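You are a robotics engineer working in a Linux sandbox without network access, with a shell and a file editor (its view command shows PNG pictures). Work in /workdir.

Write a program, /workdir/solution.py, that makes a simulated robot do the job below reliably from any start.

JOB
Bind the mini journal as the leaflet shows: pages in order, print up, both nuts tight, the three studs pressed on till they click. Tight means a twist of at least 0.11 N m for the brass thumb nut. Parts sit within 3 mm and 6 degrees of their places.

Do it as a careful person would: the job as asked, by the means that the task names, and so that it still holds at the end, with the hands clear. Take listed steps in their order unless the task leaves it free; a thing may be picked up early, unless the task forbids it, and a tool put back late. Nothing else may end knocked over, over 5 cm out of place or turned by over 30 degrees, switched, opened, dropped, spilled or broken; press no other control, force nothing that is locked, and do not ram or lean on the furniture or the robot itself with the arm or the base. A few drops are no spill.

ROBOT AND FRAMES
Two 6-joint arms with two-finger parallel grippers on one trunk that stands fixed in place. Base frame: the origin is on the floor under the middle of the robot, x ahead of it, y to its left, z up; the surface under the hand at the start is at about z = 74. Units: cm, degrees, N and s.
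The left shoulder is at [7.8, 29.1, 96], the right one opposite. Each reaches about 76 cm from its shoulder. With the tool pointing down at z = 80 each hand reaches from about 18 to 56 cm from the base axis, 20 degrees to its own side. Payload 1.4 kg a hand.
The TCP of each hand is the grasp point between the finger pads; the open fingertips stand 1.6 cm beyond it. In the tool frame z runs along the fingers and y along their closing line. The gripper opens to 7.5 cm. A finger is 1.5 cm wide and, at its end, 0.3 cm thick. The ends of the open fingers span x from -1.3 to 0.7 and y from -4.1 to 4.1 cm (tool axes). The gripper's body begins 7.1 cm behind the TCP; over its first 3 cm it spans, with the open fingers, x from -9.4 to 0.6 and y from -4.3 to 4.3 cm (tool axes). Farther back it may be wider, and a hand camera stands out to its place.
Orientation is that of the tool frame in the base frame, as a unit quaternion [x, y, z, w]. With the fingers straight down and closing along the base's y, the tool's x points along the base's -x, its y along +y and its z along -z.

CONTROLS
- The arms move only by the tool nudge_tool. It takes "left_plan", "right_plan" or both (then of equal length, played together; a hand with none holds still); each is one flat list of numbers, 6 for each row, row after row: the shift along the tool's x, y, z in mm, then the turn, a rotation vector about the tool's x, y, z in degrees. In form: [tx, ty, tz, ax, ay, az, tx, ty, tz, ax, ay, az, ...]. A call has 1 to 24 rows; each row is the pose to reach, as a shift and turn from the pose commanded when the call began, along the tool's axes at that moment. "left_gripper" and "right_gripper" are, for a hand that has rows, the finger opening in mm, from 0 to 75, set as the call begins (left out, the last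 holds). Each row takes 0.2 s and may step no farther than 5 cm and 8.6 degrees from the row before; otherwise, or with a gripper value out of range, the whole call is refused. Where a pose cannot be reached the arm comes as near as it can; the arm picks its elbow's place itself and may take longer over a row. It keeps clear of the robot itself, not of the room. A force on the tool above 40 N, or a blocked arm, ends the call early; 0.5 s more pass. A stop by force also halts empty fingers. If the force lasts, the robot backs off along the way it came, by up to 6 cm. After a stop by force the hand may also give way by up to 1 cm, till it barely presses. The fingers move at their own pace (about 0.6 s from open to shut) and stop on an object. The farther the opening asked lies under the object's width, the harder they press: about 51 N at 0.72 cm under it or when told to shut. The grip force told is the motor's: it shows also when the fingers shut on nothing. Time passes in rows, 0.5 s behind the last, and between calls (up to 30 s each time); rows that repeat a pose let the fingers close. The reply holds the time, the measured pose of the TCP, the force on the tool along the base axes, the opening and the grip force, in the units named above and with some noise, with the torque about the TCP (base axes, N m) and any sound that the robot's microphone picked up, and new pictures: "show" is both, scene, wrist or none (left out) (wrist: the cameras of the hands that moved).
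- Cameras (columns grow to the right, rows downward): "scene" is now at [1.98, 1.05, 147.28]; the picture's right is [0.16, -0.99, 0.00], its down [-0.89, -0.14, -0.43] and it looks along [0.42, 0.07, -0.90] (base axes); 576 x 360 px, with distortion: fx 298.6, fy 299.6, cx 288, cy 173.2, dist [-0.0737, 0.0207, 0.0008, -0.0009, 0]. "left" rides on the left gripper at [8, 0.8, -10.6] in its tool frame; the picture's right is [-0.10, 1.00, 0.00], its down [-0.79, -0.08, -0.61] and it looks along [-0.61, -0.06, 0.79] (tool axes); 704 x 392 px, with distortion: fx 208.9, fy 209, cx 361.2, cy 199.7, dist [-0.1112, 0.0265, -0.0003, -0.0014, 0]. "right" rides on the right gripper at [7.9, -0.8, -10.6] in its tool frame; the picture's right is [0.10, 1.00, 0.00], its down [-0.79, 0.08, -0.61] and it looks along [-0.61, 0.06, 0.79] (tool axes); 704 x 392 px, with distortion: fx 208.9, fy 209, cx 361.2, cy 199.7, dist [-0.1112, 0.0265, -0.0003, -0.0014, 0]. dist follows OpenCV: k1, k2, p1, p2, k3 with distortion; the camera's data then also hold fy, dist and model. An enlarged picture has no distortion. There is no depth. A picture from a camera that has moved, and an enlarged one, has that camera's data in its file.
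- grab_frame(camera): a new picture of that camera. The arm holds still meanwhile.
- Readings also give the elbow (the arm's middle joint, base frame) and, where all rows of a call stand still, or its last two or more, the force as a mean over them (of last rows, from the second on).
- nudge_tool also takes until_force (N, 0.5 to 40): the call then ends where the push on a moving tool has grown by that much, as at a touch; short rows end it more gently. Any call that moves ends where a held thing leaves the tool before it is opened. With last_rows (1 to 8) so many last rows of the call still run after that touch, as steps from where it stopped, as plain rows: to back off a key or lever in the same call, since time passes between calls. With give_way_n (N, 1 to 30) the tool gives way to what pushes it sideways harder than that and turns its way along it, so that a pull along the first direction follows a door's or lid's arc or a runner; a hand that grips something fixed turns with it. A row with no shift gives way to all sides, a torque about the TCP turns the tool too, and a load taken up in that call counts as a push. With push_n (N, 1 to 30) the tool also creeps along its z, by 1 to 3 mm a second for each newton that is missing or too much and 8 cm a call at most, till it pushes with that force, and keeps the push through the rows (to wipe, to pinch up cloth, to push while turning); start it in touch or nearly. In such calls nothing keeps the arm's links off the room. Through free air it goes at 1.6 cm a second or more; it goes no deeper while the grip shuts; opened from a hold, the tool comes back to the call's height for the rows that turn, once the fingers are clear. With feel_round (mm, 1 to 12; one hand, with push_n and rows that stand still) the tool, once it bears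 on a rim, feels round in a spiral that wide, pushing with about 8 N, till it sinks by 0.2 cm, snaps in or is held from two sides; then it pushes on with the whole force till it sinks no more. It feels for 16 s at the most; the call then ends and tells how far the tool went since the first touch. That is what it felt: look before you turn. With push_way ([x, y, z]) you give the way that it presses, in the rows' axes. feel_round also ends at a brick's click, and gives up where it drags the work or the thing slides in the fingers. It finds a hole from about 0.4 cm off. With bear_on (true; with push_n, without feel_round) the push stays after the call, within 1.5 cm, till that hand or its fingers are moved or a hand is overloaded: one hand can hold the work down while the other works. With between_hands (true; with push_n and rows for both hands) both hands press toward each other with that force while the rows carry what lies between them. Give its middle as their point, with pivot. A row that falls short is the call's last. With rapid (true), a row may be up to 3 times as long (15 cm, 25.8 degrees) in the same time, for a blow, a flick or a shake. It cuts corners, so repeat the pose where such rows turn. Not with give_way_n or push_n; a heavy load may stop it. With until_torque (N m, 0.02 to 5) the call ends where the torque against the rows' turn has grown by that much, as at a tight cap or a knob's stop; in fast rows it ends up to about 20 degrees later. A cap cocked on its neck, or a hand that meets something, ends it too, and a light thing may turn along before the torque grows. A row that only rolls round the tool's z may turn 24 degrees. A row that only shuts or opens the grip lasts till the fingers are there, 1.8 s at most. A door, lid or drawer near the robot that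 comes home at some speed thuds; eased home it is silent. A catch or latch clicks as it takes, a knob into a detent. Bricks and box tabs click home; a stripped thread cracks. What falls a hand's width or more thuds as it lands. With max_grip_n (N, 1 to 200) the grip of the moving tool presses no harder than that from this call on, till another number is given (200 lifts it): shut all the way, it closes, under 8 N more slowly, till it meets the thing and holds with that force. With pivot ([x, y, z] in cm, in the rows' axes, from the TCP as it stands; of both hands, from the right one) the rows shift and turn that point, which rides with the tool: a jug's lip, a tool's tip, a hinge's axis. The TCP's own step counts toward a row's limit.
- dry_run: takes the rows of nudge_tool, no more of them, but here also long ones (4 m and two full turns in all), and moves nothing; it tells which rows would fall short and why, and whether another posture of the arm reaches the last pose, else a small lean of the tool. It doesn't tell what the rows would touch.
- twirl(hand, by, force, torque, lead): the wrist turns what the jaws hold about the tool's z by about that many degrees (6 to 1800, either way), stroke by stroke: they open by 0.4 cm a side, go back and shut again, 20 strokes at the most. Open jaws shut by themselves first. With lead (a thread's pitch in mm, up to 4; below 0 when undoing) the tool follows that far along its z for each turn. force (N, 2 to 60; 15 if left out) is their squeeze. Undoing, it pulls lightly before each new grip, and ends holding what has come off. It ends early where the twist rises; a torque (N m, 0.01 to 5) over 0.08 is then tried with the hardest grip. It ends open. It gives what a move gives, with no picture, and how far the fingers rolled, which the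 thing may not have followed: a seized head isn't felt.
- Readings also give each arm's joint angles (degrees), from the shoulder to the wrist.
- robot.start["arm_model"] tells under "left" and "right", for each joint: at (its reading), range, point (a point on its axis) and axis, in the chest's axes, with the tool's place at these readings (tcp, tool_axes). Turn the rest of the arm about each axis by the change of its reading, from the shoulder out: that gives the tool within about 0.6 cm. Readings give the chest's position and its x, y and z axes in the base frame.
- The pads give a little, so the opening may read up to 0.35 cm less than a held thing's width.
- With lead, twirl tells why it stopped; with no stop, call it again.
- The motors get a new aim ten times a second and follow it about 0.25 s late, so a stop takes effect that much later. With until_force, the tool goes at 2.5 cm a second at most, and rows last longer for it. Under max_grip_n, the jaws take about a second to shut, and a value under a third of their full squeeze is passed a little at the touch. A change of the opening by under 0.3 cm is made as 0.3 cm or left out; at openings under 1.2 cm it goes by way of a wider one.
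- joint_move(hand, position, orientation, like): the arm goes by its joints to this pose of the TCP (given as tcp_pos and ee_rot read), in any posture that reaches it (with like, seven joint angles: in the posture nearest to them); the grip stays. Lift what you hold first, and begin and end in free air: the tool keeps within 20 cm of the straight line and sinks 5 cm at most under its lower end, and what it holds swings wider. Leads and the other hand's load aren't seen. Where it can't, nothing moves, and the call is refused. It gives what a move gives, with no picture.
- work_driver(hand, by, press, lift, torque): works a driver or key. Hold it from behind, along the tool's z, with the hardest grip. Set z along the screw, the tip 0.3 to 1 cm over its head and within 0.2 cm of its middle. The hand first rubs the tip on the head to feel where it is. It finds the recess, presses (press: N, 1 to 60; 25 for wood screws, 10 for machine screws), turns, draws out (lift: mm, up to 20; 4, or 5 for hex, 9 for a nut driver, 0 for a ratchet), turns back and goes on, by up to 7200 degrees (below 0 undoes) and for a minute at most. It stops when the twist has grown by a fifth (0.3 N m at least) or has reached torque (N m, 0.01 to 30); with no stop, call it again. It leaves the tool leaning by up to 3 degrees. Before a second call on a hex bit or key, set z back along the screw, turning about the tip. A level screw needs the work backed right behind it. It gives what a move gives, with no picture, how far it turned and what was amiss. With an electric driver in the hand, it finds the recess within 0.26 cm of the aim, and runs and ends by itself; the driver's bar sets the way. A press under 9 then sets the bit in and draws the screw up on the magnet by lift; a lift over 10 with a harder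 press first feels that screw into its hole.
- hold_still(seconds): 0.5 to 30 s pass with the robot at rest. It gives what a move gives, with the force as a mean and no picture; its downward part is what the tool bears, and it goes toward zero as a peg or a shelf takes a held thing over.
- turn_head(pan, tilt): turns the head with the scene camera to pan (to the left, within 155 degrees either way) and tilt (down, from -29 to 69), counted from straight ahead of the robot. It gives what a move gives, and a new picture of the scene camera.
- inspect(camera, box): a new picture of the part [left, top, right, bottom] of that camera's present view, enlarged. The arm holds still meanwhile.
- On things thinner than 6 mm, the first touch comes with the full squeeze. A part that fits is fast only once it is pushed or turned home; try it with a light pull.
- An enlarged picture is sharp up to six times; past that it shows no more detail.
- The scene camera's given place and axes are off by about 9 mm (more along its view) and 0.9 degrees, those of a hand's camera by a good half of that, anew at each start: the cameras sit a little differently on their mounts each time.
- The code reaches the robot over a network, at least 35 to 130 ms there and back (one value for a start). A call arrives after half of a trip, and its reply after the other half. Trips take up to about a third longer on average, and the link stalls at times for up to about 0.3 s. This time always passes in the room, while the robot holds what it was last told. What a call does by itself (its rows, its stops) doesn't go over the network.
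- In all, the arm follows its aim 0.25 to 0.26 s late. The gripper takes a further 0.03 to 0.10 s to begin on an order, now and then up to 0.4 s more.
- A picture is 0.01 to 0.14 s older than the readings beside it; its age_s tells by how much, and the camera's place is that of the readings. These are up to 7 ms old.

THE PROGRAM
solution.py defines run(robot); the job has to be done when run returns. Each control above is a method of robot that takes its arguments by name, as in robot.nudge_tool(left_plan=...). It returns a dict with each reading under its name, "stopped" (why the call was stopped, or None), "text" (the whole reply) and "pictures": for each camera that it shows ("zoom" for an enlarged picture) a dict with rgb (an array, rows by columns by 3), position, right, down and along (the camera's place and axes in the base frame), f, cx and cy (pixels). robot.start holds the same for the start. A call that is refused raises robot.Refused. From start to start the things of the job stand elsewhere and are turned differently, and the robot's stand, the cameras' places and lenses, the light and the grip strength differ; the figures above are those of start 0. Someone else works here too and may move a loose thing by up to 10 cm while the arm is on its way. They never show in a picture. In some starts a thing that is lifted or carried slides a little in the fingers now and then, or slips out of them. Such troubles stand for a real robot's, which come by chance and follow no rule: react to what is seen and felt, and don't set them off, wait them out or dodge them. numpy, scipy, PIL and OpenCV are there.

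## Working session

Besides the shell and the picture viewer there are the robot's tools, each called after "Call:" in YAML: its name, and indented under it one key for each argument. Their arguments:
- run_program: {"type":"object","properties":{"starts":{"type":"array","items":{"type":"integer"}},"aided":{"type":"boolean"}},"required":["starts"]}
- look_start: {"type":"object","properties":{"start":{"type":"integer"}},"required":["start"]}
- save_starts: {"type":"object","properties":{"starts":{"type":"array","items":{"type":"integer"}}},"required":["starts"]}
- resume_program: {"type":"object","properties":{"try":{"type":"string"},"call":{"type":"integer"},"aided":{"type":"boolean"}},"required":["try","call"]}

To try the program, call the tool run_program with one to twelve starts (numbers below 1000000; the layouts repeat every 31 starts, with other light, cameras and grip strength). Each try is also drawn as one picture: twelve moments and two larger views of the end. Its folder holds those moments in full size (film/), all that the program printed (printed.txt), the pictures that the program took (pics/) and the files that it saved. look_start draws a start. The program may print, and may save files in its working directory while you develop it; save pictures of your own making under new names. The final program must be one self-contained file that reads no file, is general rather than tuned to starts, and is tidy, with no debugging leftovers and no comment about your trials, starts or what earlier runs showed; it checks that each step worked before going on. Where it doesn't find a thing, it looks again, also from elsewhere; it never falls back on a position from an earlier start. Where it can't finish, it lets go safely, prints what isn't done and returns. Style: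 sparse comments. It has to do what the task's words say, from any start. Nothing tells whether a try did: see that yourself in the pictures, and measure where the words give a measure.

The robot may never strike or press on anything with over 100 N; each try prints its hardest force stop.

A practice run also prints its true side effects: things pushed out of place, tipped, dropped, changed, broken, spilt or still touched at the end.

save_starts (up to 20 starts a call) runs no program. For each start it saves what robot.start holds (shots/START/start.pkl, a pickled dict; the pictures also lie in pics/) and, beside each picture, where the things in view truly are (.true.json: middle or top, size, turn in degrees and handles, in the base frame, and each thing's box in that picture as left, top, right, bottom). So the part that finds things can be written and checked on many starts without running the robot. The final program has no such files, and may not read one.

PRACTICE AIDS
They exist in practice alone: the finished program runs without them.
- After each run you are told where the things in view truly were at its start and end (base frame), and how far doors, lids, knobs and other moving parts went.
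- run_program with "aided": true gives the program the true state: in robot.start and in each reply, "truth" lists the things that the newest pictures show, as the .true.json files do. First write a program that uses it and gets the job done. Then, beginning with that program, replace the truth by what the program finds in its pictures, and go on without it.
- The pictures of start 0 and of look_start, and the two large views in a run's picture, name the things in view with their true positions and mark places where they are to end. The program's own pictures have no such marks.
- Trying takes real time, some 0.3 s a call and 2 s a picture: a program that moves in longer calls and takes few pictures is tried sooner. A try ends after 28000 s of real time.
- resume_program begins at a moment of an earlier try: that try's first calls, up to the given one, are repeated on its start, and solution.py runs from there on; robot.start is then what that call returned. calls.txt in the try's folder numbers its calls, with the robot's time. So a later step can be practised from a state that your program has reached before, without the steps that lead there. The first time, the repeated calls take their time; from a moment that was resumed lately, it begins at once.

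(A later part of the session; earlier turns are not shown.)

```bash
cd /workdir && wc -l src/*
```

```text
   103 src/a_base.py
   225 src/b_view.py
   324 src/c_hand.py
    34 src/c_search.py
   388 src/d_things.py
    69 src/g_room.py
   224 src/h_bench.py
   249 src/i_sheets.py
   351 src/j_parts.py
    75 src/k_job.py
    10 src/z_run.py
  2052 total
```

```bash
cd /workdir && cat src/j_parts.py
```

```text
LEANS = [*range(-35, 50, 5), 47, 49, 51]
LEVEL, BANKED = [(lean, 0) for lean in LEANS], [*itertools.product(range(43, 62, 3), (15, -15, 25, -25, 35, -35))]
STEP, TIGHT = 7.5, 0.2
Grip = collections.namedtuple("Grip", "cost hand lean yaw bank goal width extra")


def size_up(bench, part):
    """Sees how the part lies. Unless that was clear and still holds, the view from before counts too."""
    before, part.T = part.T, None
    views = bench.see(part, before)
    if part.view is not None and part.certain:
        with contextlib.suppress(Trouble):
            part.T = part.find(views, before, [0.2, 0.2, 0.02, 0.3, 0.3, 0.3])
            say("   still", gap(part.T, before)[:3], part.sure, bench.support)  #D
            return
    elif part.view is not None:
        views.insert(0, part.view)
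    known, part.view = part.view is not None, None
    try:
        part.T, part.view = part.size_up(views, before[:3, 3], bench.others(part)), views[-1]
    except Trouble:
        part.refuted += () if known else (before[:3, 3],)
        raise
    say("   lies", part.T[:3, 3], "tilt", tilt(part.T), heading(part.T[:3, 2]), [round(float(f[0]), 2) for f in part.fits[:3]], part.fits[0][1], part.certain, bench.support, bench.robot.truth(part.name.replace(" stud", " cover").replace("near ", "").replace("far ", "")))  #D


def lookout(hand, place):
    """The steepest pose that the reach allows for a look at place."""
    for back, lean, swing in itertools.product((0, 3, -3, 6, 9), sorted(range(-35, 50, 5), key=abs), (0, 40, -40, 80, -80)):
        goal = frame(place) @ pinch(lean, hand.bearing(place) + swing, 7, -back)
        if 25 < hand.elbow(goal) < 143 and hand.sees(goal, place):
            return goal


def overlook(bench, part):
    place = part.T[:3, 3]
    for hand in sorted(bench.hands, key=lambda hand: hand is not bench.nearest_hand(place)):
        goal = lookout(hand, place)
        if goal is not None:
            bench.use(hand)
            bench.cross(goal, opening=5)
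            return size_up(bench, part)
    part.refuted, part.T = (*part.refuted, place), None
    raise Trouble(f"the {part.name} is out of reach")


def pinches(part, others, stances):
    """The ways to pinch the part that leave the gripper room, without a hand yet: across it or, on its side, by its ends."""
    ends = np.vstack([circle(r * part.radius, 0, 12) for r in (0.45, 0.7)])
    if abs(part.T[2, 2]) > 0.95:
        kinds, lows = [(yaw, 0, part.width, part.waist, 1) for yaw in range(0, 360, 10)], (-0.25, 0, 0.25)
    else:
        axis, lows = heading(part.T[:3, 2]), (-0.25, -0.5, 0, 0.25)
        kinds = [(axis + yaw + skew, skew, part.width, part.waist, 1) for yaw in (0, 180) for skew in (0, 8, -8)]
        kinds += [(axis + yaw + skew, skew, part.height, ends, 2.5) for yaw in (90, 270) for skew in (0, 10, -10) if abs(part.T[2, 2]) < 0.25]
    options = list(itertools.product(lows, (0, 0.3, -0.3, 0.55, -0.55, -0.8, -1.1, -1.4)))
    for (yaw, skew, width, contact, worth), (lean, bank) in itertools.product(kinds, stances):
        if bank and abs((yaw + 180) % 360 - 180) > 60:
            continue
        goals = np.array([frame(part.T[:3, 3]) @ pinch(lean, yaw, *option, bank) for option in options])
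        held = np.minimum([worth * on_pads(carry(inv(goal) @ part.T, contact)) for goal in goals], 1)
        goals, held, grips = goals[held > 0.1], held[held > 0.1], []
        for extra in (1.6, 1.0) if len(goals) else ():
            points = np.vstack([carry(goal, finger_points(width - 0.2, width + extra)) for goal in goals])
            tight, easy = ((points[:, 2] - surface(points, others, margin=m)).reshape(len(goals), -1).min(1) for m in (0.03, 0.3))
            costs = 2 * (1 - held) + 0.3 / held + (1.6 - extra) + 1.5 * (easy < 0.12) + (tight < 0.12) + (width < part.width)
            costs += abs(skew) / 5 + abs(bank) / 15
            grips += [Grip(cost, None, lean, yaw, bank, goal, width, extra) for cost, goal, room in zip(costs, goals, tight) if room > 0.02]
        yield sorted(grips, key=lambda grip: grip.cost)


def part_grips(bench, part, stances):
    """For each hand, lean and yaw the best pinch within reach."""
    others, place, found = bench.others(part), part.T[:3, 3], []
    for grips, hand in itertools.product(pinches(part, others, stances), bench.hands):
        for grip in grips[:12]:
            swing, trunk = apart(grip.yaw, hand.bearing(place)), hand.trunk_room(inv(hand.world) @ grip.goal)
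            if swing > 140 or trunk < 0.7 or not hand.sees(raised(grip.goal, 2.5), place):
                continue
            body = carry(grip.goal, hand.body)
            if headroom(body, others, margin=0.4) < 0.1:
                continue
            bend = hand.elbow(grip.goal)
            if bend > 8 and hand.elbow(raised(grip.goal, 2.5)):
                failed = sum(old.hand is hand and abs(old.lean - grip.lean) < 11 and apart(old.yaw, grip.yaw) < 25 for old in part.failed)
                cramped = 2 * (headroom(body, others, margin=1.1) < 0.4) + max(2.5 - trunk, 0)
                found.append(grip._replace(cost=grip.cost + 0.5 * easing(bend) + swing / 200 + cramped + 1.5 * failed, hand=hand))
            break
    return found


def seat_ways(bench, part, seat):
    """For each hand and lean that can bring the part to its seat: the cost, the yaw and how far the fingers may open."""
    others, ways = bench.others(part), {}
    for hand, lean, swing in itertools.product(bench.hands, range(0, 45, 5), (0, 15, -15, 30, -30, 50, -50, 70, -70)):
        yaw = hand.bearing(seat[:3, 3]) + swing
        goal = seat @ pinch(lean, yaw, -0.25)
        bend = hand.elbow(goal)
        for extra in (1.3, 1.0, 0.7) if bend > 25 else ():
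            cost = lean / 10 + easing(bend) + 2 * (1.3 - extra) + abs(swing) / 200
            if cost < ways.get((hand, lean), [np.inf])[0] and headroom(carry(goal, finger_points(part.width + extra)), others) > 0:
                ways[hand, lean] = cost, yaw, extra
    return ways


def landing(bench, hand, lean, lead, bank=0.0):
    """A tool pose with that lean over free mat: for lead to go on from, or else where hand has every lean at its command."""
    others = bench.others(bench.load)
    spots = [np.array([x, y, MAT_Z + 0.6]) for x in (-12.6, -10, -7.5, -2, 2) for y in np.arange(-35, 36, 3.5)]
    spots = [p for p in spots if headroom(p + np.vstack([circle(r, 0, 16) for r in (0.8, 1.6, 2.2)]), others) > 0.5]
    reach = lambda hand, p: abs(norm(hand.shoulder[:2] - p[:2]) - 35)
    for p in sorted(spots, key=lambda p: reach(hand, p) + reach(lead or hand, p))[:25]:
        for swing in (0, 30, -30, 60, -60, 90, -90):
            goals = [frame(p) @ pinch(a, hand.bearing(p) + swing, -0.4 + abs(b) / 40, 0, b) for a, b in [(lean, bank)] + [(-35, 0), (45, 0)] * (lead is None)]
            if all(hand.elbow(T) > 30 and hand.elbow(raised(T, 4)) > 20 and headroom(carry(T, hand.body), others, margin=1.5) > 0.35
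                   and headroom(carry(T, finger_points(3.6)), others, margin=0.5) > 0 for T in goals):
                if lead is None or lead.elbow(frame(p) @ pinch(25, lead.bearing(p), 0)) > 45:
                    return goals[0]


def part_route(bench, part, seats):
    """A grip, and the pose at which to set the part down again if it can't go straight to its seat.

    Setting it down with another lean than it was taken with tips it over; it then settles on an end or on its side.
    """
    (lead, _), (onward, _, _) = min(seats.items(), key=lambda way: way[1][0])
    routes, stops, grips = [], {}, part_grips(bench, part, LEVEL)
    if min((grip.cost for grip in grips), default=np.inf) > 4:
        grips += part_grips(bench, part, BANKED)
    for grip in grips:
        if tilt(part.T) < 10 and not grip.bank and (grip.hand, grip.lean) in seats and abs(lowest(grip.goal) - part.T[2, 3] + 0.15) < 0.2:
            routes.append((grip.cost + seats[grip.hand, grip.lean][0] - onward - 2, grip, None, 0))
        for lean in LEANS:
            tipped = tilt(pinch(lean, grip.yaw, 0, 0, grip.bank / 2) @ inv(grip.goal) @ part.T)
            for left, rest, slack in ((0, 0, 22 + 25 * (1.4 - part.height)), (1, 90, 12), (2, 180, 15)):
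                if abs(tipped - rest) <= slack:
                    routes.append((grip.cost + 6 * left + 2 * abs(tipped - rest) / slack + (abs(grip.lean) + abs(lean)) / 60, grip, lean, left))
    for total, grip, lean, left in sorted(routes, key=lambda route: route[0]):
        key = grip.hand, lean, None if left else lead, grip.bank / 2
        if lean is not None and key not in stops:
            stops[key] = landing(bench, *key)
        if lean is None or stops[key] is not None:
            say("==", part.name, total, grip.hand.side, "lean", grip.lean, "yaw", grip.yaw, "cost", grip.cost, "then", lean, left, None if lean is None else stops[key][:2, 3], grip.width, grip.extra, "bank", grip.bank)  #D
            return grip, stops.get(key)
    raise Trouble(f"there is no way to take the {part.name}")


def take_part(bench, part, grip):
    """Pinches the part, unless it doesn't lie as planned."""
    hand, planned = bench.hand, part.T
    about, part.failed = frame(-planned[:3, 3]) @ grip.goal, (*part.failed, grip)
    bench.cross(raised(grip.goal, 2.5), opening=grip.width + grip.extra)
    hand.sync()
    size_up(bench, part)
    if norm(part.T[:3, 3] - planned[:3, 3]) > 0.6 or part.T[:3, 2] @ planned[:3, 2] < 0.94:
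        return False
    hand.go(raised(frame(part.T[:3, 3]) @ about, 0.1), pace=1.2)
    T, part.view = part.T, None
    with contextlib.suppress(Trouble):
        views = bench.see(part, T)
        sag = 0.02 + 0.3 / (2 + bench.support)
        T = part.find(views, T, [0.15, 0.15, sag, 0.3, 0.3, 0.3], [0.5, 0.5, sag, 1, 1, 1], hidden=0.2)
    say("   between", gap(T, part.T)[:3], part.sure, bench.support)  #D
    part.T, goal = frame(T[:3, 3], turn([0, 0, grip.yaw])) if tilt(T) < 10 else T, frame(T[:3, 3]) @ about
    hand.settle(goal, np.diag(1 / np.array([0.17, 0.17, 0.1, 2, 2, 4])), 8)
    say("   settled", gap(goal, hand.pose), hand.q[2])  #D
    if norm(gap(goal, hand.pose)[:3]) > 0.35:
        raise Trouble(f"the fingers can't get at the {part.name}")
    bench.grasp(part, grip.width, 45)
    bench.watch([0.15, 0.15, 0.03, 1, 1, 1], [0.4, 0.4, 0.05 + abs(grip.bank) / 200, *[3 + abs(grip.bank) / 3] * 3])
    part.failed = ()
    return True


def fetch_part(bench, part, seat):
    """One move toward having the part upright in the hand. Once it is, gives its pose at seat and the fingers' room there."""
    if part.view is None:
        overlook(bench, part)
    seats = seat_ways(bench, part, seat)
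    if not seats:
        raise Trouble(f"the place of the {part.name} is out of reach")
    grip, stop = part_route(bench, part, seats)
    bench.use(grip.hand)
    if take_part(bench, part, grip):
        if stop is None:
            _, yaw, extra = seats[grip.hand, grip.lean]
            return seat @ frame([0, 0, 0], turn([0, 0, yaw])), extra
        bench.set_down(stop)
    return None, None


def thread_part(bench, part, pin, top, seat, depth):
    """Lowers the held part onto the pin whose tip is at height top, till it is that deep on it. Gives its seat as found."""
    hand, bottom = bench.hand, -part.height / 2 * UP
    bench.cross(raised(seat, top + 1.9 + part.height / 2 - seat[2, 3]) @ inv(bench.hold))
    bench.watch()
    expected = frame([*seat[:2, 3], top - pin.height / 2])
    found = pin.find([hand.picture(expected[:3, 3], 120)], expected, *([s, s, 0.01, 0.1, 0.1, 0.1] for s in (0.12, 0.3)))
    say("   pin", found[:3, 3], gap(found, expected)[:2], pin.sure)  #D
    seat = frame([*found[:2, 3], seat[2, 3]], seat[:3, :3])
    entry, aside = raised(seat, top + part.height / 2 - seat[2, 3]), np.zeros(3)
    for dither in DITHER:
        bench.line_up(frame(aside + dither) @ entry, bottom, [0.06, 0.06, 0.2], 0.35)
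        hand.lower((hand.pose @ bench.hold)[2, 3] - entry[2, 3] + depth + 0.25)
        T = bench.watch()
        off = carry(T, bottom) - carry(entry, bottom)
        say("   dip", off, tilt(T), hand.reply[hand.side + "_contact_force"])  #D
        if off[2] < -depth and norm(off[:2]) < 0.25 and tilt(T) < 8:
            return seat
        aside = np.clip(aside - 0.4 * off, -ASIDE, ASIDE)
        hand.go(raised(hand.pose, 0.5 - off[2]), pace=0.7)
    raise Trouble(f"the {part.name} doesn't go onto the {pin.name}")


def sits_on(bench, part, seat, play):
    """The part's height over its seat, seen upright on its pin there."""
    part.T = None
    T = part.find(bench.see(part, seat), raised(seat, play), [0.06, 0.06, play + 0.05, 1, 1, 0.1], [0.15, 0.15, 0.5, 8, 8, 0.1])
    say("   sits", gap(T, seat), part.sure, bench.support)  #D
    if norm(T[:2, 3] - seat[:2, 3]) > 0.3 or tilt(T) > 10 or T[2, 3] > seat[2, 3] + 0.85:
        part.T = T
        raise Trouble(f"the {part.name} doesn't sit on its pin")
    part.T = seat
    return T[2, 3] - seat[2, 3]


def stroke_plan(bench, seat):
    """The hand, and its poses about the nut's middle along the best clockwise stroke."""
    plans = []
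    for hand, lean in itertools.product(bench.hands, (14, 20, 26, 32, 38)):
        yaws = hand.bearing(seat[:3, 3]) + STEP * np.arange(10, -11, -1)
        grips = [pinch(lean, yaw, -0.2, 0.3 * np.sin(np.radians(lean))) for yaw in yaws]
        bends = np.array([hand.elbow(frame(seat[:3, 3]) @ grip) for grip in grips])
        for least in (30, 45, 60):
            for fit, run in itertools.groupby(range(len(grips)), key=lambda i: bends[i] > least):
                run = list(run)
                if fit and len(run) > 5:
                    plans.append((lean / 12 + easing(least) + 30 / len(run), hand, [grips[i] for i in run]))
    if not plans:
        raise Trouble("the nut is out of reach")
    return min(plans, key=lambda plan: plan[0])[1:]


def twist(hand):
    """The clockwise torque that the hand bears about its fingertips."""
    force, moment = (np.array(hand.reply[hand.side + key]) for key in ("_contact_force", "_moment"))
    return moment[2] + np.cross(hand.pose[:3, 3] - carry(hand.pose, [0, 0, TIP]), force)[2] / 100


def is_tight(twists):
    return min(twists[-2:]) > TIGHT / 2 and np.mean(twists[-2:]) > TIGHT


def stroke(hand, poses, twists):
    """Turns the held nut through the poses; from where it resists, in short steps. Adds the readings to twists."""
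    if twists[-1] < TIGHT / 2:
        try:
            hand.go(*poses, slack=0.5, learn=False, until_torque=0.15)
            return twists.append(twist(hand))
        except Trouble:
            if "torque" not in str(hand.reply["stopped"]):
                raise
        poses = poses[np.argmin([norm(gap(T, hand.pose)[3:]) for T in poses]) + 1:]
        say("   snug", len(poses), twist(hand))  #D
    for first in range(0, len(poses), 2):
        hand.go(*poses[first:first + 2], slack=0.5, learn=False)
        twists.append(twist(hand))
        say("      twist", twists[-1], hand.width, hand.reply[hand.side + "_finger_force"], [t[1] for t in hand.robot.truth("nut") or []])  #D
        if is_tight(twists):
            break


def tighten(bench, nut, seat):
    """Turns the nut down stroke by stroke, till the twist is well above what is asked for."""
    hand, grips = stroke_plan(bench, seat)
    bench.use(hand)
    at, twists = frame(seat[:3, 3] + 0.5 * UP), [0.0]
    say("== strokes", hand.side, 180 - tilt(grips[0]), STEP * (len(grips) - 1))  #D
    bench.cross(raised(at @ grips[0], 2), opening=nut.width + 1.3)
    hand.sync()
    sits_on(bench, nut, seat, 0.3)
    hand.go(at @ grips[0], pace=0.8)
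    for count in range(int(9 * 360 / STEP / (len(grips) - 1))):
        if count % 4 == 0:
            at[2, 3] = seat[2, 3] + np.clip(sits_on(bench, nut, seat, 0.3) - 0.05, 0, 0.5)
        hand.settle(at @ grips[0], np.diag(1 / np.array([0.18, 0.18, 0.2, 2, 2, 5])), 5)
        if not -0.6 < hand.grip(0, 200) - nut.width < 0.35:
            raise Trouble(f"the fingers missed the {nut.name}")
        start = inv(at @ grips[0]) @ hand.pose
        stroke(hand, [raised(at, -0.25) @ grip @ start for grip in grips[1:]], twists)
        say("   stroke", count, twists[-1], hand.q[2], bench.robot.truth("nut"))  #D
        hand.grip(nut.width + 1.3)
        if is_tight(twists):
            hand.go(raised(hand.pose, 3), slack=9)
            hand.sync()
            return sits_on(bench, nut, seat, 0) < 0.3
        hand.go(*[raised(at, 0.1) @ grip for grip in grips[-2::-1]], slack=0.5, learn=False)
    raise Trouble(f"the {nut.name} doesn't get tight")


def on_pin(part, seat):
    return part.T is not None and norm(part.T[:3, 3] - seat[:3, 3]) < 0.8 and tilt(part.T) < 10


def screw_nut(bench, nut):
    """One move toward screwing the nut on. Tells whether it is now tight."""
    x = (-POST_X, POST_X)[bench.nuts.index(nut)]
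    seat = frame(carry(bench.board, [x, POST_Y, bench.level(len(bench.sheets)) + nut.height / 2]))
    if on_pin(nut, seat):
        return tighten(bench, nut, nut.T)
    seat, extra = fetch_part(bench, nut, seat)
    if seat is not None:
        bench.let_go(thread_part(bench, nut, POST, POST_Z, seat, 0.25), extra)
    return False


def press_home(hand, point):
    """Presses down at point, harder and harder till something snaps, and eases off again."""
    q, snaps = hand.q, hand.snaps
    for force in range(8, 33, 4):
        reply = hand.bear(q, point, [force - 2, force, force, force])
        say("   press", force, reply[hand.side + "_contact_force"], hand.pose[:3, 3], reply.get("heard"), reply["stopped"])  #D
        if reply["stopped"] or hand.snaps > snaps:
            break
    hand.bear(q, point, [0.6 * force, 0.3 * force, 0, 0])


def press_stud(bench, stud):
    """One move toward pressing the stud on. Tells whether it has now clicked home."""
    top = bench.level(len(bench.sheets) - 1)
    seat = frame(carry(bench.board, [POST_X * (bench.studs.index(stud) - 1), PEG_Y, top + stud.height / 2]))
    snaps = sum(hand.snaps for hand in bench.hands)
    if on_pin(stud, seat):
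        seat = stud.T
        bench.closed_tips(carry(seat, stud.height / 2 * UP))
        bench.hand.lower(0.9)
        press_home(bench.hand, seat[:3, 3])
        bench.hand.go(raised(bench.hand.pose, 4), slack=9)
        bench.hand.grip(5)
    else:
        seat, extra = fetch_part(bench, stud, seat)
        if seat is None:
            return False
        seat = thread_part(bench, stud, PEG, top + PEG.height, seat, 0.1)
        if sum(hand.snaps for hand in bench.hands) == snaps:
            press_home(bench.hand, seat[:3, 3])
        bench.let_go(seat, extra)
    stud.clicked |= sum(hand.snaps for hand in bench.hands) > snaps
    return sits_on(bench, stud, seat, 0) < 0.15 and stud.clicked
```

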